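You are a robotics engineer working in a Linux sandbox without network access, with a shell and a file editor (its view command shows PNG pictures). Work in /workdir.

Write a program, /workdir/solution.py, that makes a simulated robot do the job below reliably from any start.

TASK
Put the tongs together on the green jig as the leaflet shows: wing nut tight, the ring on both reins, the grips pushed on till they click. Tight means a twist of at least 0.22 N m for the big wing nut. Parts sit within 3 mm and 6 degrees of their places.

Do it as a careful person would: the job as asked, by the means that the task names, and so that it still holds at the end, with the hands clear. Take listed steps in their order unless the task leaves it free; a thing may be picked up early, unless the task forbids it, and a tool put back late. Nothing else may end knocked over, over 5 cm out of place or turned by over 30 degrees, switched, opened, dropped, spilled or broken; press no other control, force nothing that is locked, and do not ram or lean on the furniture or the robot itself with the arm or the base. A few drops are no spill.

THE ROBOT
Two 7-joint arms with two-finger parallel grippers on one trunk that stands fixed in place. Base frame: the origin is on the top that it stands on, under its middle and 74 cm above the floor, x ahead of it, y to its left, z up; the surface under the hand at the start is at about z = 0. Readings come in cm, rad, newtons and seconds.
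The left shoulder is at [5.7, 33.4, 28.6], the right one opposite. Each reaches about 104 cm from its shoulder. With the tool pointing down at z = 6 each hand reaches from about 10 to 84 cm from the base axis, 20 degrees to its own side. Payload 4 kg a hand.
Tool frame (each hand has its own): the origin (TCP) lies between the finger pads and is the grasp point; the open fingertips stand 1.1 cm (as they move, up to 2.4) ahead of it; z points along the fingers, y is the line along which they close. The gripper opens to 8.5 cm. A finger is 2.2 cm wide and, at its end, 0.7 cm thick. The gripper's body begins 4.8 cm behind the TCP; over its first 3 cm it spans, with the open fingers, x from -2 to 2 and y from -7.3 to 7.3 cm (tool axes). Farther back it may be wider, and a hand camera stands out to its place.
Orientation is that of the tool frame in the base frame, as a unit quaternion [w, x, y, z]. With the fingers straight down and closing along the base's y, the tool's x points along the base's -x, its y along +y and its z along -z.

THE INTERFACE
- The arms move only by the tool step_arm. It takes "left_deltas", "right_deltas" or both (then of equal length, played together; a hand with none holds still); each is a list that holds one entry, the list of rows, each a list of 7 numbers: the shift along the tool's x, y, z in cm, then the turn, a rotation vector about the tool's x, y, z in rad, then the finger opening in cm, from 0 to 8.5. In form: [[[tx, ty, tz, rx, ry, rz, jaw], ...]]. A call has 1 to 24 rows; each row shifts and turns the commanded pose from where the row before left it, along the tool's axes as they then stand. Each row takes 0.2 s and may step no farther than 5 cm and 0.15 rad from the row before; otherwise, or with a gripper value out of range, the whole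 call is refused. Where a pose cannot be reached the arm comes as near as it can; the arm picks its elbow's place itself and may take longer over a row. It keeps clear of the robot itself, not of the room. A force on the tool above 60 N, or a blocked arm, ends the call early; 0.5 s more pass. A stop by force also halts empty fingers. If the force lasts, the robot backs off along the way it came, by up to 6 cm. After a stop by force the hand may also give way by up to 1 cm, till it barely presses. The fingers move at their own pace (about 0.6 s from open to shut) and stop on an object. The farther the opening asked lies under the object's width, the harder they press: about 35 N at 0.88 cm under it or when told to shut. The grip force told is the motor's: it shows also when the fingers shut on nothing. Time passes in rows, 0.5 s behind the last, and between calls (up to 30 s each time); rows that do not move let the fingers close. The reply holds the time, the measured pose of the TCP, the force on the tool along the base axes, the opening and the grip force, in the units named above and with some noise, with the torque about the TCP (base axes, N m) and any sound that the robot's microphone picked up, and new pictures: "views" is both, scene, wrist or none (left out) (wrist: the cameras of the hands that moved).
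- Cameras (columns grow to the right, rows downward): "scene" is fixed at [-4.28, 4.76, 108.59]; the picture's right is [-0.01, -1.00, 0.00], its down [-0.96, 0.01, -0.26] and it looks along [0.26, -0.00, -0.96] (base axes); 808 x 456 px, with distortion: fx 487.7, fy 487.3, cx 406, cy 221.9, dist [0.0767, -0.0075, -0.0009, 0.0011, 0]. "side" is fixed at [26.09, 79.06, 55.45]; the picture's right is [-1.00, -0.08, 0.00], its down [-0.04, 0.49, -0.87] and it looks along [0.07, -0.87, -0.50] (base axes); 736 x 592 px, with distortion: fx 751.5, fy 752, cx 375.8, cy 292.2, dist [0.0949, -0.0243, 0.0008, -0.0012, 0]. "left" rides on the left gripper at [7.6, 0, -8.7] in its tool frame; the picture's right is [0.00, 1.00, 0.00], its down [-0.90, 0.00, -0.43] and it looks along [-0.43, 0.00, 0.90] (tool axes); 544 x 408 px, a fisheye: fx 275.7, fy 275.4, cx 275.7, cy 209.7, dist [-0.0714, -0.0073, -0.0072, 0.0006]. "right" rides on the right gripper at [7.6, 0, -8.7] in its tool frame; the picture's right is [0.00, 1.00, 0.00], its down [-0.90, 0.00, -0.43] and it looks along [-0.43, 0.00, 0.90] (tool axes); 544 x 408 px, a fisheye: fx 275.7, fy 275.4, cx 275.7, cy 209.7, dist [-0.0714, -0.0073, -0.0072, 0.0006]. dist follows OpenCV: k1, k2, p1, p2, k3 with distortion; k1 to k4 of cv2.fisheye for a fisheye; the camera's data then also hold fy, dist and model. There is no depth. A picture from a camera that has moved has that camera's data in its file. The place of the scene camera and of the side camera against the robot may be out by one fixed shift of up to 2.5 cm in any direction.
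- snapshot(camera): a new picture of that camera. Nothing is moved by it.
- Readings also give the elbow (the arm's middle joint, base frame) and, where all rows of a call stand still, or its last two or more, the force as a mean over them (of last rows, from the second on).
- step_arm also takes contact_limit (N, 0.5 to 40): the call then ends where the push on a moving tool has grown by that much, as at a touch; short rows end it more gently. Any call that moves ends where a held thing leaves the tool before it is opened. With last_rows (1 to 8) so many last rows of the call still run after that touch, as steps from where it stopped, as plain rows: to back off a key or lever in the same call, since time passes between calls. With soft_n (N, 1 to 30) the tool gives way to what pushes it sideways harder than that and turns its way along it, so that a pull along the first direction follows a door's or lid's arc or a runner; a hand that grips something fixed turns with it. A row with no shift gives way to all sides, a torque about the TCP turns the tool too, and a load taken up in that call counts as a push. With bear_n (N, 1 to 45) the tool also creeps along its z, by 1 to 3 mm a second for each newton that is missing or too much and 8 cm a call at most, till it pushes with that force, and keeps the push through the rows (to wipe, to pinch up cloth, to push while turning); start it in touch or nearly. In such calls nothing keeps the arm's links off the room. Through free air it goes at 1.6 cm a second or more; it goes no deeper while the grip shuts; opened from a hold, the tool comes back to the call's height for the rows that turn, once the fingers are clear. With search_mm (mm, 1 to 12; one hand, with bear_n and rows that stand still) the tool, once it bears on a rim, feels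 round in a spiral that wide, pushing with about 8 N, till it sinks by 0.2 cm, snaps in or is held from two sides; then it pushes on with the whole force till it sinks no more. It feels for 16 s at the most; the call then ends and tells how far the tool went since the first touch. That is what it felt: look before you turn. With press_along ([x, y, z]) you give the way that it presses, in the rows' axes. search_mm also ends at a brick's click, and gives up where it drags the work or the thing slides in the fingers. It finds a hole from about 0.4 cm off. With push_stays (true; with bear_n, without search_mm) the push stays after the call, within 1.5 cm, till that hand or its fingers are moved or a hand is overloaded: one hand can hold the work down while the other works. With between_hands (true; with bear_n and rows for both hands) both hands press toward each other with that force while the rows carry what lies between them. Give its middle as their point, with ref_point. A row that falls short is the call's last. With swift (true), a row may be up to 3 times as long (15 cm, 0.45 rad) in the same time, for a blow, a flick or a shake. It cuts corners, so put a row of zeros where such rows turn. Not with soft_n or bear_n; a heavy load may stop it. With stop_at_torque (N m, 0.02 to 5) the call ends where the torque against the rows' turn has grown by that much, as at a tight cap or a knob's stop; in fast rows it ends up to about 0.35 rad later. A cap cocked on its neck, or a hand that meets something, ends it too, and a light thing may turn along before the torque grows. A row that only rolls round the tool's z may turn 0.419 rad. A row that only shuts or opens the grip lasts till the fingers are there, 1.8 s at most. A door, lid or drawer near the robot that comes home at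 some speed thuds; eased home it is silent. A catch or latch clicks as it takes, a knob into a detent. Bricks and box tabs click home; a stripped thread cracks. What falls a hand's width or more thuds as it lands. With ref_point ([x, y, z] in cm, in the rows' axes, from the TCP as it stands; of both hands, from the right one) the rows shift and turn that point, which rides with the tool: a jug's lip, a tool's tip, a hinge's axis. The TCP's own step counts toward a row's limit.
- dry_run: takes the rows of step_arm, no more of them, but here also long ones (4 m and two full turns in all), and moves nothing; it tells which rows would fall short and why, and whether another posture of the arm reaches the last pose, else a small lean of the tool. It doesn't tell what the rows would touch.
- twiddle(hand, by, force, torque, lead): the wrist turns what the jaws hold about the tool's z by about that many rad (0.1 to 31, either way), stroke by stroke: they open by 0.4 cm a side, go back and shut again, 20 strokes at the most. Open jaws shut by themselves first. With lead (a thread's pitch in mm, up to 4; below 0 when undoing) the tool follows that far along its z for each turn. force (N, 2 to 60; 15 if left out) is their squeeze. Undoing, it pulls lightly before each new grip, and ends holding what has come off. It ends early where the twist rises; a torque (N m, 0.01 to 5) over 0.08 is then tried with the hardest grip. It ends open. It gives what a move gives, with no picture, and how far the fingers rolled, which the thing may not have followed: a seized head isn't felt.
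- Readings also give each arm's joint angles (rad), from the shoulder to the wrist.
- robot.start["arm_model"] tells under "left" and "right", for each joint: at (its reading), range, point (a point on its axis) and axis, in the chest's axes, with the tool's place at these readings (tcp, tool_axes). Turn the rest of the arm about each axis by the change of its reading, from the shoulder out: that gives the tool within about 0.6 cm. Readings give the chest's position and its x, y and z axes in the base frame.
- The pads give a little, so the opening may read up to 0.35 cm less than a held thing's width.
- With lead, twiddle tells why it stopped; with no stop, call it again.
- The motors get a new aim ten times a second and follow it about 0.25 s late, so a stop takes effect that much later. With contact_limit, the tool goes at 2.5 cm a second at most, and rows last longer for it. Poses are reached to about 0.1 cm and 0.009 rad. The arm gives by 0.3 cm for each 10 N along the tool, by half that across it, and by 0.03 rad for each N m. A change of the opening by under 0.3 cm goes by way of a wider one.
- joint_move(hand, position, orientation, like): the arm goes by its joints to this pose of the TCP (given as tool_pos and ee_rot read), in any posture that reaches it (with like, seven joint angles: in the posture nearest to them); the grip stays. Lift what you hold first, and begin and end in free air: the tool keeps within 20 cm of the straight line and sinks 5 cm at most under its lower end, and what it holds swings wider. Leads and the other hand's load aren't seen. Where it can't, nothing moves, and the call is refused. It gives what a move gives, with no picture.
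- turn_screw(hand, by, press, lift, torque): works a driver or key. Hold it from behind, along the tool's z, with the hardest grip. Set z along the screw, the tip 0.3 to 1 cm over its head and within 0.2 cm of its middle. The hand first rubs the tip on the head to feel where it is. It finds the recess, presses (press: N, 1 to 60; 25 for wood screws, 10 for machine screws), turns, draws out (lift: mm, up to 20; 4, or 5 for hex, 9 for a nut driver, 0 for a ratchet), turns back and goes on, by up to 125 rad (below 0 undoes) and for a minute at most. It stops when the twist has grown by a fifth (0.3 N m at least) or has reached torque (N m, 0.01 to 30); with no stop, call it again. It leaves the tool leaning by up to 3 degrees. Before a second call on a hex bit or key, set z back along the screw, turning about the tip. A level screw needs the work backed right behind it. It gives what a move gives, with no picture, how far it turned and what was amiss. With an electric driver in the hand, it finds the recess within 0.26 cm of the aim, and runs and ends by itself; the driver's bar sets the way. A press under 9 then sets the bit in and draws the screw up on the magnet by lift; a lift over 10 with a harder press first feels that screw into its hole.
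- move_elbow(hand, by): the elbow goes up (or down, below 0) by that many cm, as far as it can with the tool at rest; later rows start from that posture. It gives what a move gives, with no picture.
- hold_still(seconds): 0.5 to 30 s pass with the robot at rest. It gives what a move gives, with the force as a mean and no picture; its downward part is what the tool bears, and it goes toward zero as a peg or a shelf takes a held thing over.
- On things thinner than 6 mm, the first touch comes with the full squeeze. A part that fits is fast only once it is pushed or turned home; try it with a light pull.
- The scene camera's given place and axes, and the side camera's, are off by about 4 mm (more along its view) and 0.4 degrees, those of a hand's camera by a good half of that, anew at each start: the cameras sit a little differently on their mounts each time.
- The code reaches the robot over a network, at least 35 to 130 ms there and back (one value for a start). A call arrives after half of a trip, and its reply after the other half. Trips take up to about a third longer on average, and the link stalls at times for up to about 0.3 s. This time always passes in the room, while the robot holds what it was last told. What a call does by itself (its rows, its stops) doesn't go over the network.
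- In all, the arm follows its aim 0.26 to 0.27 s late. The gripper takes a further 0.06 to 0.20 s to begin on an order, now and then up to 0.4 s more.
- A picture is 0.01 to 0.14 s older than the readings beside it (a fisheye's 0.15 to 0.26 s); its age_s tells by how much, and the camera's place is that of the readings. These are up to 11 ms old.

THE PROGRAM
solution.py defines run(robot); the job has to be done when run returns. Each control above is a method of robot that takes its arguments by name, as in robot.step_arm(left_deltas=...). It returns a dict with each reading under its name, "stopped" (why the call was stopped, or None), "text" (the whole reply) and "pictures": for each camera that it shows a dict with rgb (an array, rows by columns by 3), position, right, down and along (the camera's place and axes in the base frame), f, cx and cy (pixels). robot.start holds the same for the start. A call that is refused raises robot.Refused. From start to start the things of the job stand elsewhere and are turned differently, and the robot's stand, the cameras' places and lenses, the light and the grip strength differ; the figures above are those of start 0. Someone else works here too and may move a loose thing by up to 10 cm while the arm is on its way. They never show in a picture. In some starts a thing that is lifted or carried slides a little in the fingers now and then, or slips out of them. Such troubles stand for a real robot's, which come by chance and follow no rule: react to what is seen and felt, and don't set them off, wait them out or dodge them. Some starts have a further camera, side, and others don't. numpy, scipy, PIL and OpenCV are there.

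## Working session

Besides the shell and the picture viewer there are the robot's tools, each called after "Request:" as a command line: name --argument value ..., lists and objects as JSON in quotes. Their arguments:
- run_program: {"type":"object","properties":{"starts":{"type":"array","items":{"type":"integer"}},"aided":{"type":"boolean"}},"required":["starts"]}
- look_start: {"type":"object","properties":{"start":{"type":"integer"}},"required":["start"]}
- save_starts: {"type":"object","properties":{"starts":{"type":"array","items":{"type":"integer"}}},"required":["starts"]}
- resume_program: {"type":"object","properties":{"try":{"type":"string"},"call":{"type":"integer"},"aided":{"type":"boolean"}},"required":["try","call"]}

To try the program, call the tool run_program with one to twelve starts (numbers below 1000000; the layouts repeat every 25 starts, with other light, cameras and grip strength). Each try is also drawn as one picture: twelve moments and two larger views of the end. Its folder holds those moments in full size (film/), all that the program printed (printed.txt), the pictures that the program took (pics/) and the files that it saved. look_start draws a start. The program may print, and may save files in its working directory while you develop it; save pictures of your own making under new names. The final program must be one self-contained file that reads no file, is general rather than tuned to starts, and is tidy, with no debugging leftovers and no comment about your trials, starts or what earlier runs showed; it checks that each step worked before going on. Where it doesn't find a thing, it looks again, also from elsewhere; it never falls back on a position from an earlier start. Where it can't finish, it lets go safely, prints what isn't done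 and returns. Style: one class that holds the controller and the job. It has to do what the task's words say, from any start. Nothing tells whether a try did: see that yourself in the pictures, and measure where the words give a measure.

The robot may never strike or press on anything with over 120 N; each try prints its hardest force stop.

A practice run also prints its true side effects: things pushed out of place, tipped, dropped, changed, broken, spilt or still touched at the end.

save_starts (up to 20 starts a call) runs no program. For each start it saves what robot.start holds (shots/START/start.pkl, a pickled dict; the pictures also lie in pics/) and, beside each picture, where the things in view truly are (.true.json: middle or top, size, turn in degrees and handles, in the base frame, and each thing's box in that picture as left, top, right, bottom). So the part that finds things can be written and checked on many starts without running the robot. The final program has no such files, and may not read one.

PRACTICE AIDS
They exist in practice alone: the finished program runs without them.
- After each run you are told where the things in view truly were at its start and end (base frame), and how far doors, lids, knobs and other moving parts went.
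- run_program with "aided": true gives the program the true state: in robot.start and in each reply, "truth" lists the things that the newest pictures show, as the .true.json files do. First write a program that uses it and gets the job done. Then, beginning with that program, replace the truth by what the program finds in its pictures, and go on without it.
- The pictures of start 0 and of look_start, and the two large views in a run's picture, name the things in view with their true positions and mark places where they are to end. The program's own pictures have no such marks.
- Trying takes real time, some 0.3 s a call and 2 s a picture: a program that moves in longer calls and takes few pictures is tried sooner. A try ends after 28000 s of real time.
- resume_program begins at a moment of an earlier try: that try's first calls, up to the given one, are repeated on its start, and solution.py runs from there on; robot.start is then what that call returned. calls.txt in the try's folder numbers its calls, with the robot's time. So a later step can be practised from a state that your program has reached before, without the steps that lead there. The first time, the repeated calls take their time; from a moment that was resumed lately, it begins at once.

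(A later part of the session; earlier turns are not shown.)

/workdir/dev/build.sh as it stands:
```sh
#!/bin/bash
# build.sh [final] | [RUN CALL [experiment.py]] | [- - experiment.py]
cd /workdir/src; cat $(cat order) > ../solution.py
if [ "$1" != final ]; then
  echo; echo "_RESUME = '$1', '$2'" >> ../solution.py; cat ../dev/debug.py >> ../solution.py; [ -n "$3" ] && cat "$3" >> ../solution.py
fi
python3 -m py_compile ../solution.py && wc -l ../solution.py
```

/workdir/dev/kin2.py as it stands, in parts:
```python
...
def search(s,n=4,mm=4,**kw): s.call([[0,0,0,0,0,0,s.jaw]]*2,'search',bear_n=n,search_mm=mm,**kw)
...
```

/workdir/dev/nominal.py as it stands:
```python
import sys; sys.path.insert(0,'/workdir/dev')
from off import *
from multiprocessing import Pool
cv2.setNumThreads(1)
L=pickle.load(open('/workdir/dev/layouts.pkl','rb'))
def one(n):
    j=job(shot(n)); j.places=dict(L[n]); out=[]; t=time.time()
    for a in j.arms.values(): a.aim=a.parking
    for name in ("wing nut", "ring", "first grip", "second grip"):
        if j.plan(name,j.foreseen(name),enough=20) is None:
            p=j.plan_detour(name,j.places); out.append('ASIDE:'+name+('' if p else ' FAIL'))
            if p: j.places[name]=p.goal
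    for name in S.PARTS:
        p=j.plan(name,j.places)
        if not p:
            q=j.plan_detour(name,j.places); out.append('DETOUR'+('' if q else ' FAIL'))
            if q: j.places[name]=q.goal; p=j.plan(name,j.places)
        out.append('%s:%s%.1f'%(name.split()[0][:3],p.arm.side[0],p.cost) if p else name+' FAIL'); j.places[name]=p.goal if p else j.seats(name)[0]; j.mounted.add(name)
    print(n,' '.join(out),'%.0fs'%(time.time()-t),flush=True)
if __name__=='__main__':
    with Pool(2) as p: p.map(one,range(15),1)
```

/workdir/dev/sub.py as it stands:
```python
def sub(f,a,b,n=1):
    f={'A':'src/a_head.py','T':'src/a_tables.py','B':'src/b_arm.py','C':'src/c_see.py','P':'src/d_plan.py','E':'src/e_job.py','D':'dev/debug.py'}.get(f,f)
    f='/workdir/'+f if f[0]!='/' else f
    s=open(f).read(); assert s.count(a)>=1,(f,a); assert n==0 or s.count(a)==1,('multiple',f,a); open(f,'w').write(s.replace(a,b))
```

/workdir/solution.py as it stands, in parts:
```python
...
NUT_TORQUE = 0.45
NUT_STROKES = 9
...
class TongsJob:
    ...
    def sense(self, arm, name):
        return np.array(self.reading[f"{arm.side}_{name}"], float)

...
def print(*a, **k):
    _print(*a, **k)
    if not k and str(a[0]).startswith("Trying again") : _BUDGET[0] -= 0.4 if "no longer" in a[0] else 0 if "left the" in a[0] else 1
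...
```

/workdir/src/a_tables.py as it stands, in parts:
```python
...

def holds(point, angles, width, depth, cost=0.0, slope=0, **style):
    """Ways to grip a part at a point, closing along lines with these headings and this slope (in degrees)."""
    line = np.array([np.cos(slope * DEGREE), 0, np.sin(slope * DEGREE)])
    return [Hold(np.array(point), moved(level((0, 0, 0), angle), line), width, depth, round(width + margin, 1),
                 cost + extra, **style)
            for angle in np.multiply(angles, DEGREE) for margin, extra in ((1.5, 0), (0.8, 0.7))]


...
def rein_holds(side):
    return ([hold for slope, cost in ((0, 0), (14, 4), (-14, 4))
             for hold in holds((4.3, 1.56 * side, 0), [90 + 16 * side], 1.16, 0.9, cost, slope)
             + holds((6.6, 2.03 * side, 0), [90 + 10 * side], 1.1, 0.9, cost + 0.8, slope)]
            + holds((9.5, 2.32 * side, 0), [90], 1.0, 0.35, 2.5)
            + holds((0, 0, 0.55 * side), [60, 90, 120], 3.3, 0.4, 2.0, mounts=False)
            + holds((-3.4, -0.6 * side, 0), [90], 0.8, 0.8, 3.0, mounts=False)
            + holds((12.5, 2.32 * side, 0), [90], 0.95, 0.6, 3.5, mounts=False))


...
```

```bash
cd /workdir; for s in 109 105; do awk '/STEP mount lower/,/STEP mount brass/' runs/052_start$s/log.txt | grep -v "fit v\|spot v" | cut -c1-235; echo; done; grep -h "HOLD.*half" runs/052_*/log.txt | cut -c1-200
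```

```text
STEP mount lower half call 47 t 174 real 177 cpu 33
   #48 l join  [-1.37 -22.98 12.61|-0.1 0.1 134.8] e [ 0.01 -0.03  0.03] F [ 1.   0.6 -0.3] Tz -0.01 w 8.51 g0  
   #49 l step2  [-1.38 -22.98 12.60|0.0 0.1 134.8] e [ 0.01 -0.02  0.02] F [-0.5  0.2 -0.3] Tz -0.01 w 8.51 g0  
 PICK lower half left cost 6.3 open 2.7 out [0. 0.]  grasp [4.42 -1.14 1.76|-14.0 0.0 -16.0] goal [0.00 0.00 5.08|0.0 0.0 0.0]
   #50 l join  [-1.31 -22.63 18.51|-13.7 -0.2 -7.5] e [0.03 0.03 0.03] F [-0.1  0.  -1.1] Tz 0.0 w 8.51 g0  
   #51 l join  [-1.28 -22.67 12.48|-13.9 -0.0 -7.5] e [-0.01  0.   -0.  ] F [0.  0.2 0.8] Tz 0.01 w 8.51 g0  
   #52 l step10 cont=6 [-1.34 -22.77 7.49|-13.9 0.1 -7.0] e [-0.11  0.06 -0.03] F [0.3 0.1 0.6] Tz -0.01 w 2.67 g0  
   #53 l step2  [-1.29 -22.75 7.53|-13.8 -0.0 -7.1] e [-0.09  0.01  0.01] F [-0.1  0.6 -0.4] Tz -0.02 w 2.67 g0  
   #54 l step1  [-1.29 -22.76 7.52|-13.8 -0.0 -7.1] e [-0.09 -0.02  0.  ] F [-1.   0.6  0. ] Tz -0.01 w 2.67 g0  
   #55 l step10 cont=5 [-1.34 -22.64 4.30|-13.9 0.1 -7.0] e [ 0.03  0.03 -0.04] F [-0.6 -0.1  0.3] Tz 0.0 w 2.67 g0  
   #56 l step2  [-1.31 -22.62 4.44|-13.7 -0.1 -7.2] e [ 0.05 -0.    0.1 ] F [1.3 0.6 4. ] Tz -0.1 w 1.25 g34  
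   #57 l step3  [-1.26 -22.66 5.86|-13.8 -0.1 -7.0] e [ 0.01 -0.05  0.02] F [ 0.3 -0.5 -2.7] Tz -0.01 w 1.14 g34 held [-5.80 -22.24 3.99|0.2 -0.2 9.0] 
   #58 l step5  [-1.34 -22.62 12.79|-13.8 -0.0 -7.0] e [ 0.05  0.03 -0.08] F [-0.1  0.1 -3. ] Tz 0.0 w 1.14 g34 held [-5.88 -22.21 10.92|0.2 -0.1 9.0] 
   #59 l step2  [-1.34 -22.63 12.75|-13.9 0.1 -7.0] e [ 0.04  0.03 -0.12] F [ 0.4  0.7 -2.4] Tz 0.04 w 1.14 g34 held [-5.89 -22.22 10.89|0.1 0.0 9.0] 
  HOLD v22 lower half [4.56 0.19 1.81|-166.9 4.6 163.4] CHANGED [-0.03 -0.10 0.07|-0.3 -0.5 1.2] q [0.41 0.41 0.41 0.41 0.35 0.36 0.36 0.35 0.35 0.36 0.2  0.47 0.47 0.22] T (array([-3.47,  1.92,  1.63]), 92)
   #60 l join  [4.42 -1.08 12.76|-13.9 0.8 -16.8] e [0.04 0.02 0.01] F [-0.3 -0.8 -2.5] Tz 0.02 w 1.14 g34 held [-0.04 0.01 11.02|0.0 0.2 0.4] 
   #61 l step3 cont=6 [4.49 -1.19 11.61|-13.8 0.8 -17.0] e [-0.07 -0.05 -0.02] F [-0.5 -1.6 -1.6] Tz -0.02 w 1.14 g34 held [0.04 -0.08 9.88|0.1 0.2 0.2] 
   #62 l step2  [4.48 -1.16 11.60|-13.8 0.7 -16.9] e [-0.04 -0.04 -0.03] F [-0.3  0.2 -1.8] Tz 0.02 w 1.14 g34 held [0.03 -0.06 9.85|0.1 0.1 0.3] 
  HOLD v23 lower half [4.56 0.19 1.81|-166.9 4.6 163.4] SAME q [0.48 0.42 0.43 0.18 0.18 0.42 0.32 0.33 0.33 0.34 0.33 0.32 0.32 0.42 0.43 0.09 0.08] T (array([-3.46,  1.96,  1.64]), 93)
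   #63 l step1  [4.48 -1.16 11.60|-13.9 0.7 -16.9] e [-0.04 -0.04 -0.03] F [ 0.   0.2 -2.6] Tz 0.01 w 1.14 g34 held [0.03 -0.06 9.86|-0.0 0.2 0.3] 
   #64 l step14 cont=4 [4.46 -1.11 9.07|-13.7 1.0 -17.0] e [ 0.01 -0.02  0.09] F [0.7 0.7 0.4] Tz -0.01 w 1.14 g34 held [0.00 0.00 7.35|0.3 0.4 0.2] 
   #65 l step14 cont=4 [4.46 -1.10 8.64|-13.9 0.9 -17.2] e [ 0.02 -0.02  2.31] F [ 1.2  0.1 -3.3] Tz -0.04 w 1.14 g34 held [0.01 0.02 6.91|0.0 0.3 -0.0] the force on the tool changed by as much as was asked; the commanded p
   #66 l step2 bear=5 sear=4 [4.32 -0.91 7.20|-14.1 -0.2 -16.5] e [ 0.19  0.14 -1.44] F [-0.1 -1.2 -1.1] Tz -0.05 w 1.14 g34 held [-0.11 0.14 5.38|-0.5 -0.7 0.7] it sank and bears again, or is held from two sides; the commanded pose th
   #67 l step2  [4.32 -0.91 7.20|-14.1 -0.2 -16.5] e [0. 0. 0.] F [-0.5 -0.6 -0.4] Tz -0.03 w 1.9 g0  
   #68 l step4  [4.43 -0.88 12.51|-14.1 -0.2 -16.5] e [ 0.03 -0.11  0.03] F [0.  0.1 0.2] Tz 0.04 w 1.9 g0  
   #69 l step2  [4.43 -0.87 12.48|-14.1 -0.2 -16.5] e [ 0.04 -0.11 -0.  ] F [0.2 0.1 0. ] Tz 0.03 w 8.46 g0  
   #70 l join  [-38.99 0.52 29.96|0.2 -0.0 -89.9] e [-0.05  0.   -0.04] F [0.4 0.1 0.7] Tz -0.01 w 8.46 g0  
   #71 r join  [4.29 -1.54 15.08|-0.0 0.3 89.8] e [0.02 0.01 0.  ] F [ 0.3 -0.5  0.5] Tz 0.0 w 8.5 g0  
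   #72 r step2  [4.29 -1.55 15.08|-0.0 0.3 89.7] e [0.01 0.01 0.  ] F [ 0.1 -0.1  0. ] Tz -0.02 w 8.5 g0  
STEP mount brass washer call 72 t 254 real 258 cpu 44

STEP mount lower half call 47 t 177 real 184 cpu 36
   #48 l join  [13.08 -19.86 12.55|0.0 0.2 90.1] e [-0.02 -0.01 -0.03] F [ 0.2  0.6 -0.5] Tz -0.02 w 8.55 g0  
   #49 l step2  [13.07 -19.85 12.56|0.0 0.2 90.2] e [-0.01  0.   -0.02] F [ 0.4 -0.2  0.6] Tz 0.03 w 8.55 g0  
 PICK lower half left cost 6.1 open 2.7 out [-0.  0.]  grasp [4.42 -1.14 1.76|-14.0 0.0 -16.0] goal [0.00 0.00 5.08|0.0 0.0 -0.0]
   #50 l join  [13.09 -19.51 12.47|-14.0 -0.1 6.9] e [-0.01 -0.03 -0.01] F [-0.6 -0.3  1.1] Tz -0.02 w 8.55 g0  
   #51 l step10 cont=6 [12.97 -19.44 7.48|-14.0 0.0 6.8] e [ 0.06  0.09 -0.04] F [ 0.3 -0.3 -0.5] Tz 0.01 w 2.77 g0  
   #52 l step2  [13.00 -19.43 7.52|-14.0 -0.2 6.8] e [0.07 0.06 0.  ] F [-0.5  0.2  0.5] Tz -0.02 w 2.77 g0  
   #53 l step1  [12.99 -19.43 7.51|-14.0 -0.2 6.8] e [-0.01  0.03 -0.01] F [-0.2  0.4 -0.1] Tz 0.01 w 2.77 g0  
   #54 l step10 cont=5 [13.00 -19.42 4.26|-14.0 0.0 6.8] e [-0.    0.02 -0.08] F [0.1 0.  0.7] Tz 0.0 w 2.77 g0  
   #55 l step2  [13.01 -19.39 4.38|-13.8 -0.2 6.6] e [0.03 0.01 0.04] F [-0.2 -0.2  2.7] Tz -0.08 w 1.25 g36  
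   #56 l step4  [13.06 -19.49 5.85|-14.0 -0.2 6.8] e [-0.07 -0.04  0.01] F [ 0.   0.9 -3.2] Tz 0.02 w 1.17 g36 held [8.56 -20.16 4.03|-0.0 -0.2 22.8] 
   #57 l step5  [13.03 -19.35 12.76|-14.0 -0.2 6.8] e [ 0.07 -0.01 -0.04] F [-0.1 -0.7 -3.2] Tz 0.03 w 1.17 g36 held [8.53 -20.02 10.94|-0.0 -0.2 22.8] 
   #58 l step2  [13.02 -19.37 12.72|-14.0 0.0 6.8] e [ 0.05  0.   -0.08] F [ 1.  -0.3 -1.9] Tz -0.02 w 1.17 g36 held [8.51 -20.04 10.92|0.0 0.0 22.8] 
  HOLD v22 lower half [4.55 0.19 1.80|-167.5 6.0 163.0] CHANGED [-0.03 -0.11 0.01|-0.9 -1.8 1.9] q [0.46 0.43 0.44 0.43 0.37 0.38 0.37 0.36 0.37 0.38 0.35 0.47 0.46 0.19] T (array([-3.5 ,  1.95,  1.6 ]), 92)
   #59 l join  [4.47 -1.14 12.58|-13.8 1.7 -17.7] e [ 0.04 -0.   -0.05] F [-0.5 -0.8 -2. ] Tz 0.0 w 1.17 g36 held [0.01 0.02 10.92|-0.2 -0.3 0.1] 
   #60 l step3 cont=6 [4.43 -1.17 11.54|-13.8 1.8 -17.7] e [0.01 0.04 0.03] F [-0.8 -1.1 -2.5] Tz 0.01 w 1.17 g36 held [-0.03 -0.00 9.89|-0.1 -0.2 0.1] 
   #61 l step2  [4.43 -1.18 11.56|-13.8 1.8 -17.7] e [0.   0.04 0.05] F [-0.3 -0.1 -1.3] Tz -0.01 w 1.17 g36 held [-0.03 -0.01 9.91|-0.1 -0.2 0.1] 
  HOLD v23 lower half [4.53 0.24 2.02|-167.8 7.0 163.6] CHANGED [0.01 -0.01 -0.23|-0.4 -1.0 -0.4] q [0.39 0.34 0.34 0.34 0.15 0.4  0.4  0.32 0.26 0.29 0.29 0.28 0.26 0.25 0.21 0.4  0.13 0.03] T (array([-3.43,  1.95,  1.64]), 91)
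   #62 l step1  [4.50 -1.16 11.66|-13.7 3.2 -17.8] e [-0.   -0.    0.01] F [-0.1  0.5 -3. ] Tz 0.0 w 1.17 g35 held [0.00 0.02 9.90|-0.0 0.1 -0.2] 
   #63 l step14 cont=4 [4.55 -1.11 9.57|-13.6 3.5 -17.8] e [ 0.05 -0.05  0.57] F [ 1.3 -0.8 -2.5] Tz -0.06 w 1.17 g36 held [0.04 0.08 7.83|0.2 0.4 -0.3] the force on the tool changed by as much as was asked; the commanded p
   #64 l step2 bear=5 sear=4 [4.51 -0.96 7.25|-14.8 4.0 -17.4] e [ 0.15  0.04 -2.32] F [ 0.8 -0.2 -1.7] Tz 0.0 w 1.17 g36 held [-0.03 0.16 5.56|-0.7 1.2 0.2] it sank and bears again, or is held from two sides; the commanded pose the le
   #65 l step2  [4.51 -0.96 7.24|-14.8 3.9 -17.4] e [ 0.    0.   -0.01] F [-0.1  0.   0.7] Tz -0.05 w 1.92 g0  
   #66 l step4  [4.44 -0.96 12.63|-14.7 3.9 -17.4] e [0.   0.07 0.09] F [-0.2  0.8  0.6] Tz -0.06 w 1.92 g0  
   #67 l step2  [4.45 -0.96 12.60|-14.7 3.9 -17.4] e [0.   0.06 0.06] F [ 0.1 -0.7 -0.3] Tz 0.0 w 8.54 g0  
   #68 l join  [4.32 -1.57 15.04|0.0 0.0 90.0] e [-0.01 -0.02 -0.04] F [-0.1 -0.9  0. ] Tz -0.01 w 8.54 g0  
   #69 l step2  [4.32 -1.57 15.03|0.0 0.0 90.0] e [-0.01 -0.02 -0.05] F [-0.6  0.1  1.5] Tz -0.01 w 8.54 g0  
STEP mount brass washer call 69 t 255 real 257 cpu 47

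  HOLD v22 lower half [4.55 0.19 1.80|-167.5 6.0 163.0] CHANGED [-0.03 -0.11 0.01|-0.9 -1.8 1.9] q [0.46 0.43 0.44 0.43 0.37 0.38 0.37 0.36 0.37 0.38 0.35 0.47 0.46 0.19] T (array([-3.5 ,  1.95,  1.6 
  HOLD v23 lower half [4.53 0.24 2.02|-167.8 7.0 163.6] CHANGED [0.01 -0.01 -0.23|-0.4 -1.0 -0.4] q [0.39 0.34 0.34 0.34 0.15 0.4  0.4  0.32 0.26 0.29 0.29 0.28 0.26 0.25 0.21 0.4  0.13 0.03] T (array
  HOLD v33 upper half [4.50 -0.14 2.01|-166.9 -4.3 -162.7] CHANGED [-0.05 0.12 -0.16|-0.3 0.1 -1.8] q [0.27 0.29 0.29 0.2  0.17 0.57 0.57 0.57 0.57 0.57 0.57 0.56 0.12 0.16 0.57 0.29 0.14] T (array([-
  HOLD v34 upper half [4.48 -0.18 1.85|-166.6 -3.1 -163.1] CHANGED [0.02 -0.00 0.17|0.3 -1.1 0.7] q [0.4  0.39 0.39 0.36 0.13 0.42 0.42 0.4  0.17 0.3  0.04 0.04 0.04 0.42 0.43 0.4  0.28] T (array([-2.
  HOLD v22 lower half [4.60 0.21 1.72|-166.8 4.0 163.8] CHANGED [-0.02 -0.07 0.13|-0.2 -0.1 0.7] q [0.43 0.45 0.46 0.25 0.34 0.36 0.37 0.35 0.37 0.36 0.36 0.49 0.5  0.51] T (array([-3.41,  2.01,  1.59
  HOLD v23 lower half [4.60 0.21 1.72|-166.8 4.0 163.8] SAME q [0.52 0.47 0.48 0.18 0.17 0.46 0.36 0.35 0.37 0.34 0.35 0.35 0.36 0.47 0.46 0.1 ] T (array([-3.46,  1.99,  1.61]), 92)
  HOLD v33 upper half [4.52 -0.19 1.59|-166.8 -4.2 -163.1] CHANGED [-0.06 0.18 0.26|-0.2 0.0 -1.4] q [0.37 0.33 0.33 0.3  0.26 0.46 0.45 0.25 0.24 0.25 0.25 0.24 0.24 0.42 0.46 0.46 0.2  0.17] T (arra
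  HOLD v34 upper half [4.52 -0.19 1.59|-166.8 -4.2 -163.1] SAME q [ 0.5   0.45  0.45  0.45  0.36  0.17  0.47  0.47  0.48  0.22  0.19  0.47  0.45  0.03  0.01 -0.01  0.47  0.47  0.46  0.47  0.27] T (arr
  HOLD v22 lower half [4.52 0.20 1.81|-167.0 5.1 163.1] CHANGED [-0.03 -0.11 -0.02|-0.4 -1.0 1.6] q [0.43 0.43 0.43 0.43 0.3  0.39 0.4  0.4  0.41 0.39 0.38 0.38 0.38 0.5  0.5  0.27] T (array([-3.53,  
  HOLD v23 lower half [4.52 0.20 1.81|-167.0 5.1 163.1] SAME q [0.55 0.5  0.5  0.24 0.23 0.5  0.5  0.41 0.39 0.38 0.4  0.39 0.4  0.51 0.5  0.12 0.1 ] T (array([-3.52,  1.97,  1.69]), 93)
  HOLD v33 upper half [4.58 -0.15 2.07|-166.6 -3.9 -163.1] CHANGED [-0.04 0.11 -0.15|0.0 -0.3 -1.4] q [0.37 0.4  0.43 0.39 0.25 0.61 0.62 0.62 0.62 0.62 0.62 0.62 0.18 0.29 0.61 0.61 0.19] T (array([-
  HOLD v34 upper half [4.58 -0.15 2.07|-166.6 -3.9 -163.1] SAME q [0.64 0.59 0.59 0.6  0.59 0.58 0.59 0.59 0.51 0.29 0.22 0.07 0.58 0.58 0.57 0.58] T (array([-3.08, -2.12,  6.42]), 90)
  HOLD v22 lower half [4.56 0.19 1.81|-166.9 4.6 163.4] CHANGED [-0.03 -0.10 0.07|-0.3 -0.5 1.2] q [0.41 0.41 0.41 0.41 0.35 0.36 0.36 0.35 0.35 0.36 0.2  0.47 0.47 0.22] T (array([-3.47,  1.92,  1.63
  HOLD v23 lower half [4.56 0.19 1.81|-166.9 4.6 163.4] SAME q [0.48 0.42 0.43 0.18 0.18 0.42 0.32 0.33 0.33 0.34 0.33 0.32 0.32 0.42 0.43 0.09 0.08] T (array([-3.46,  1.96,  1.64]), 93)
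  HOLD v33 upper half [4.66 -0.21 1.56|-166.7 -4.4 -163.5] CHANGED [-0.05 0.16 0.27|-0.1 0.4 -1.1] q [0.38 0.36 0.36 0.2  0.18 0.44 0.44 0.22 0.21 0.21 0.21 0.2  0.21 0.45 0.45 0.27 0.24 0.13] T (arra
  HOLD v34 upper half [4.66 -0.21 1.56|-166.7 -4.4 -163.5] SAME q [ 0.45  0.41  0.41  0.41  0.3   0.14  0.42  0.43  0.43  0.31  0.03  0.08  0.09  0.08 -0.03 -0.13  0.42  0.42  0.42  0.32  0.17] T (arr
```

```bash
cd /workdir; export PYTHONPATH=dev:$PYTHONPATH; python3 - <<'EOF'
from sub import sub
f='T' if 'def holds(' in open('src/a_tables.py').read() else 'A'
sub(f,"((0, 0), (14, 4), (-14, 4))","((0, 0), (14, 6), (-14, 6))")
EOF
OMP_NUM_THREADS=1 python3 dev/nominal.py; dev/build.sh final; awk 'length>120' solution.py; grep -n "open(\|truth\|pickle\|_log\|print(\|sleep\|import" solution.py; grep -n "#" solution.py | grep -v -- "-----"; python3 - <<'EOF'
import ast,re
src=open('/workdir/solution.py').read(); t=ast.parse(src)
names=set()
for n in ast.walk(t):
    if isinstance(n,(ast.FunctionDef,ast.ClassDef)): names.add(n.name)
for n in t.body:
    if isinstance(n,ast.Assign):
        for x in n.targets:
            names|={y.id for y in ast.walk(x) if isinstance(y,ast.Name)}
    if isinstance(n,(ast.Import,ast.ImportFrom)): names|={a.asname or a.name for a in n.names}
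print('unused:',[n for n in names if len(re.findall(r'\b'+n+r'\b',src))<2])
EOF
rm -rf /tmp/src_053; cp -r src /tmp/src_053; md5sum solution.py
```

```text
1 ASIDE:wing nut bol:r1.0 low:r1.4 bra:l1.4 upp:r2.3 ste:l1.3 win:r3.2 rin:r1.3 fir:r1.8 sec:r1.1 15s
2 bol:l1.1 low:r1.1 bra:l1.4 upp:r2.1 ste:l1.4 win:r3.1 rin:r2.6 fir:r4.9 sec:r1.3 14s
0 ASIDE:wing nut bol:r1.1 low:r1.1 bra:l1.4 upp:r2.1 ste:l0.9 win:r1.1 rin:r3.4 fir:r1.2 sec:r1.5 30s
3 ASIDE:wing nut bol:r1.1 low:r2.1 bra:r1.8 upp:r2.3 ste:r0.8 win:r1.5 rin:l2.3 fir:r3.2 sec:l1.8 17s
4 ASIDE:wing nut bol:l3.0 low:r1.4 bra:l1.1 upp:r2.1 ste:r0.9 win:r1.6 rin:r1.8 fir:r4.8 sec:r1.5 29s
5 bol:l4.5 low:r1.3 bra:l1.5 upp:r2.3 ste:l1.1 win:r1.9 rin:l1.4 fir:r1.2 sec:r1.1 19s
6 bol:l1.2 low:r1.2 bra:r1.2 upp:r2.1 ste:r0.8 win:r1.1 rin:l1.7 fir:r3.2 sec:r1.3 13s
8 bol:r0.7 low:r1.2 bra:l1.7 upp:r2.2 ste:r0.9 win:r1.9 rin:r2.0 fir:r4.1 sec:r1.2 15s
7 ASIDE:wing nut bol:r1.9 low:r6.1 bra:l1.2 upp:r2.2 ste:r1.2 win:r1.8 rin:r1.4 fir:r4.1 sec:r1.3 35s
9 bol:r0.7 low:r1.3 bra:l1.3 upp:r2.2 ste:l1.2 win:r1.2 rin:r1.4 fir:r4.6 sec:r1.2 15s
10 bol:l1.2 low:r1.0 bra:l1.2 upp:r2.0 ste:l0.9 win:l1.8 rin:r1.8 fir:r1.2 sec:r1.1 6s
11 bol:r1.0 low:r1.2 bra:l1.2 upp:r2.2 ste:l0.8 win:l1.5 rin:l5.6 fir:r1.6 sec:r1.2 11s
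13 ASIDE:wing nut bol:l1.6 low:r1.1 bra:r1.2 upp:r2.1 ste:r1.1 win:r1.8 rin:r1.2 fir:r5.6 sec:r1.6 30s
12 ASIDE:wing nut bol:r1.3 low:r1.4 bra:l1.5 upp:r2.3 ste:l1.0 win:r1.7 rin:r1.5 fir:r1.6 sec:r1.2 40s
14 ASIDE:ring bol:l1.3 low:r1.2 bra:r1.2 upp:r2.2 ste:r0.9 win:r1.6 rin:r1.1 fir:r4.5 sec:r1.3 16s
1414 ../solution.py
6:from collections import namedtuple
7:from functools import lru_cache
8:from itertools import chain, islice, product
9:from operator import attrgetter
10:from types import SimpleNamespace as Record
12:import cv2
13:import numpy as np
14:from numpy.linalg import inv, norm
15:from scipy.ndimage import distance_transform_edt
16:from scipy.optimize import least_squares
17:from scipy.spatial import ConvexHull
18:from scipy.spatial.transform import Rotation
1384:                print(f"Trying again: {setback}.")
1395:            print(f"The {arm.side} hand stays where it is: {setback}.")
1405:            print("The tongs are put together.")
1408:            print(f"Giving up: {setback}. Not in place: {missing}.")
25:# Mean and spread of log(red / green), log(green / blue) and log(brightness), relative to the table.
374:# A way to grip a part: the fingers close `across` it at a `point`, with their tips `depth` past that point.
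375:# A hold that `mounts` is good enough to put the part in its seat; the others only serve to move it.
376:# In a `rough` one the part may turn as the fingers shut. The tips may have to reach `under` the part.
377:# A part too flat for the rounded fingertips is pinched by the pads' corners, with the hand tilted by `pinch`.
468:# How well a thing's edges and colours must match a picture.
473:# Expected spreads of a pose: shifts along, and turns about, the axes x, y and z.
unused: ['__init__']
537c331303ee722cc0f03cd46826f7b3  solution.py
```

```bash
cd /workdir; ls runs/051_start80 | grep -v pkl; sed -n 185,200p runs/051_start80/calls.txt | cut -c1-260; grep -n -B8 -A3 "Tz 0.5" runs/051_start80/log.txt | cut -c1-170 | head -40
```

```text
calls.txt
film
film.png
log.txt
pics
printed.txt
solution.py
185 562.0 s step_arm
186 564.3 s step_arm
187 567.1 s step_arm
188 567.9 s step_arm
189 569.5 s step_arm
190 572.2 s step_arm
191 573.6 s step_arm
192 576.4 s step_arm
193 577.2 s step_arm
194 578.8 s step_arm
195 582.4 s step_arm
196 584.6 s step_arm
197 587.4 s step_arm
198 588.2 s step_arm
199 589.8 s step_arm
200 592.6 s step_arm
317-   #205 r step10 stop=0.2 [0.02 -0.02 9.17|-0.5 -0.2 -20.9] e [-0.02 -0.02  0.08] F [-0.5 -0.4  3.4] Tz -0.28 w 1.72 g43 held [0.00 -0.04 6.65|-0.5 -0.2 -20.9] the to
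318-   #206 r step1  [-0.02 -0.01 9.18|-0.0 -0.3 -25.3] e [-0.01  0.02  0.09] F [-1.  -1.1  2.7] Tz 0.18 w 1.72 g43 held [-0.02 -0.01 6.66|-0.0 -0.3 -25.3] 
319-   #207 r step1  [-0.03 0.01 9.19|-0.3 -0.1 -30.6] e [0.01 0.03 0.1 ] F [-1.3 -1.2  2.8] Tz 0.38 w 1.71 g42 held [-0.05 0.00 6.67|-0.3 -0.1 -30.6] 
320-   #208 r step1  [-0.05 0.02 9.21|-0.2 0.1 -36.6] e [0.02 0.05 0.12] F [ 0.2 -0.2  5.1] Tz 0.27 w 1.76 g43 held [-0.07 0.02 6.69|-0.2 0.1 -36.6] 
321-   #209 r step1  [-0.05 0.03 9.24|-0.3 0.1 -42.4] e [0.03 0.05 0.15] F [-0.2 -0.3  4.4] Tz 0.19 w 1.76 g43 held [-0.08 0.03 6.72|-0.3 0.1 -42.4] 
322-   #210 r step1  [-0.08 0.06 9.26|-0.1 -0.1 -48.5] e [0.06 0.08 0.17] F [-1.3 -0.9  4. ] Tz 0.22 w 1.76 g43 held [-0.09 0.06 6.74|-0.1 -0.1 -48.5] 
323-   #211 r step1  [-0.06 0.11 9.29|-0.4 -0.0 -53.9] e [0.11 0.06 0.2 ] F [0.3 0.2 5.4] Tz 0.17 w 1.76 g42 held [-0.08 0.11 6.77|-0.4 -0.0 -53.9] 
324-   #212 r step1  [-0.05 0.09 9.29|-0.1 0.0 -59.3] e [0.09 0.05 0.2 ] F [ 0.4 -1.5  4.8] Tz 0.45 w 1.76 g42 held [-0.06 0.10 6.77|-0.1 0.0 -59.3] 
325:   #213 r step1  [-0.05 0.08 9.29|0.1 0.1 -65.0] e [0.08 0.05 0.2 ] F [-0.2 -1.8  5.1] Tz 0.56 w 1.76 g43 held [-0.05 0.10 6.77|0.1 0.1 -65.0] 
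326-   #214 r step2  [-0.01 0.05 9.24|0.2 0.1 -65.0] e [0.05 0.01 0.15] F [0.4 0.6 0. ] Tz 0.0 w 3.06 g0  
327-   #215 r step3  [-0.02 0.05 12.38|0.2 0.1 -65.6] e [ 0.05  0.02 -0.  ] F [-0.3  0.  -0.4] Tz -0.03 w 3.06 g0  
328-STEP mount ring call 215 t 610 real 1189 cpu 112
```

```bash
cd /workdir; python3 - <<'EOF'
import re,glob
for d in sorted(glob.glob('runs/051_*')+glob.glob('runs/044_*')):
    L=open(d+'/log.txt').read().split('\n'); idx=[i for i,l in enumerate(L) if 'stop=0.2' in l]
    strokes=len(idx); i=idx[-1]
    while idx and 'the to' in L[idx[-2]][-200:] : idx.pop(); i=idx[-1]
    out=[]
    for l in L[i:]:
        if 'STEP' in l: break
        m=re.search(r'\|\S+ \S+ (\S+)\] e.*Tz (\S+) w (\S+) g(\d+)',l)
        if m and int(m[4])>5: out.append('%d:%s'%(round(float(m[1])),m[2]))
    print(d[5:],strokes,' '.join(out))
EOF
```

```text
044_start25 12 -24:0.06 -30:0.14 -35:0.12 -41:0.09 -47:0.05 -52:0.24 -58:0.36 -63:0.47
044_start27 12 77:-0.16 72:0.28 66:0.18 60:0.17 55:0.14 49:0.09 44:0.36 38:0.39 33:0.52
044_start28 12 63:-0.34 59:0.26 54:0.38 48:0.29 42:0.14 36:0.14 30:0.08 25:0.48
044_start29 12 97:-0.14 93:0.23 86:0.22 81:0.13 75:0.15 69:0.14 64:0.34 58:0.43 53:0.49
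044_start31 12 38:-0.2 34:0.25 28:0.28 23:0.29 17:0.2 11:0.13 5:0.1 0:0.49
044_start34 12 52:-0.11 47:0.33 42:0.34 36:0.47
044_start35 12 -144:-0.17 -149:0.27 -155:0.29 -160:0.26 -166:0.16 -172:0.13 -178:0.29 177:0.49
044_start36 12 -114:-0.1 -120:0.29 -125:0.25 -131:0.21 -137:0.14 -143:0.08 -148:0.35 -153:0.48
044_start37 12 -24:-0.08 -28:0.27 -34:0.25 -40:0.16 -46:0.16 -52:0.2 -57:0.35 -63:0.43 -68:0.5
044_start38 12 82:0.06 76:0.16 71:0.13 65:0.13 59:0.07 54:0.18 48:0.35 43:0.35 37:0.57
044_start39 12 97:-0.19 92:0.19 87:0.25 81:0.23 75:0.13 69:0.06 63:0.14 58:0.42 53:0.49
044_start50 12 -23:0.0 -28:0.21 -34:0.14 -40:0.12 -46:0.08 -51:0.15 -56:0.31 -62:0.46
051_start100 12 -24:0.0 -29:0.25 -35:0.21 -41:0.17 -46:0.11 -52:0.2 -58:0.36 -63:0.46
051_start101 12 -48:-0.23 -52:0.32 -58:0.42 -64:0.24 -70:0.28 -76:0.21 -82:0.14 -86:0.34 -92:0.53
051_start102 12 98:-0.04 93:0.21 87:0.17 81:0.2 75:0.11 69:0.07 64:0.3 59:0.4 54:0.54
051_start103 12 98:-0.16 93:0.19 87:0.23 81:0.21 76:0.11 70:0.1 64:0.15 59:0.43 53:0.55
051_start104 12 96:-0.16 91:0.25 86:0.27 80:0.21 74:0.14 68:0.1 63:0.17 58:0.47
051_start80 12 -21:-0.28 -25:0.18 -31:0.38 -37:0.27 -42:0.19 -48:0.22 -54:0.17 -59:0.45 -65:0.56
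051_start82 12 -24:-0.31 -28:0.23 -34:0.36 -40:0.26 -46:0.24 -51:0.17 -57:0.19 -62:0.43 -68:0.52
051_start83 12 19:-0.05 14:0.03 8:0.32 3:0.51
051_start85 12 -140:-0.29 -145:0.16 -151:0.3 -157:0.3 -162:0.25 -168:0.15 -174:0.19 -179:0.4 175:0.55
051_start87 12 35:-0.23 30:0.12 25:0.3 19:0.31 13:0.21 7:0.11 2:0.09 -3:0.4 -9:0.52
051_start88 12 99:-0.24 94:0.16 88:0.3 82:0.26 76:0.16 71:0.02 66:0.29 60:0.39 54:0.52
051_start89 12 97:-0.19 92:0.21 87:0.21 81:0.19 75:0.16 69:0.1 64:0.3 58:0.44 53:0.55
```

```bash
cd /workdir; export PYTHONPATH=dev:$PYTHONPATH; python3 - <<'EOF'
from sub import sub
sub('E','''                    if self.sense(arm, "ft_torque")[2] > NUT_TORQUE:
                        if self.strokes < NUT_STROKES:
                            raise RuntimeError("the wing nut jams before it is down")
                        return
''','''                    if (twist := self.sense(arm, "ft_torque")[2]) > NUT_TORQUE:
                        if self.strokes < NUT_STROKES:
                            raise RuntimeError("the wing nut jams before it is down")
                        print(f"The wing nut is tight at {twist:.2f} N m.")
                        return
''')
EOF
dev/build.sh final; rm -rf /tmp/src_053; cp -r src /tmp/src_053; md5sum solution.py; tail -5 solution.py
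```

```text
1415 ../solution.py
5b2ded0967c9be369fef9fc77588f75f  solution.py
            self.withdraw(arm)


def run(robot):
    TongsJob(robot).run()
```

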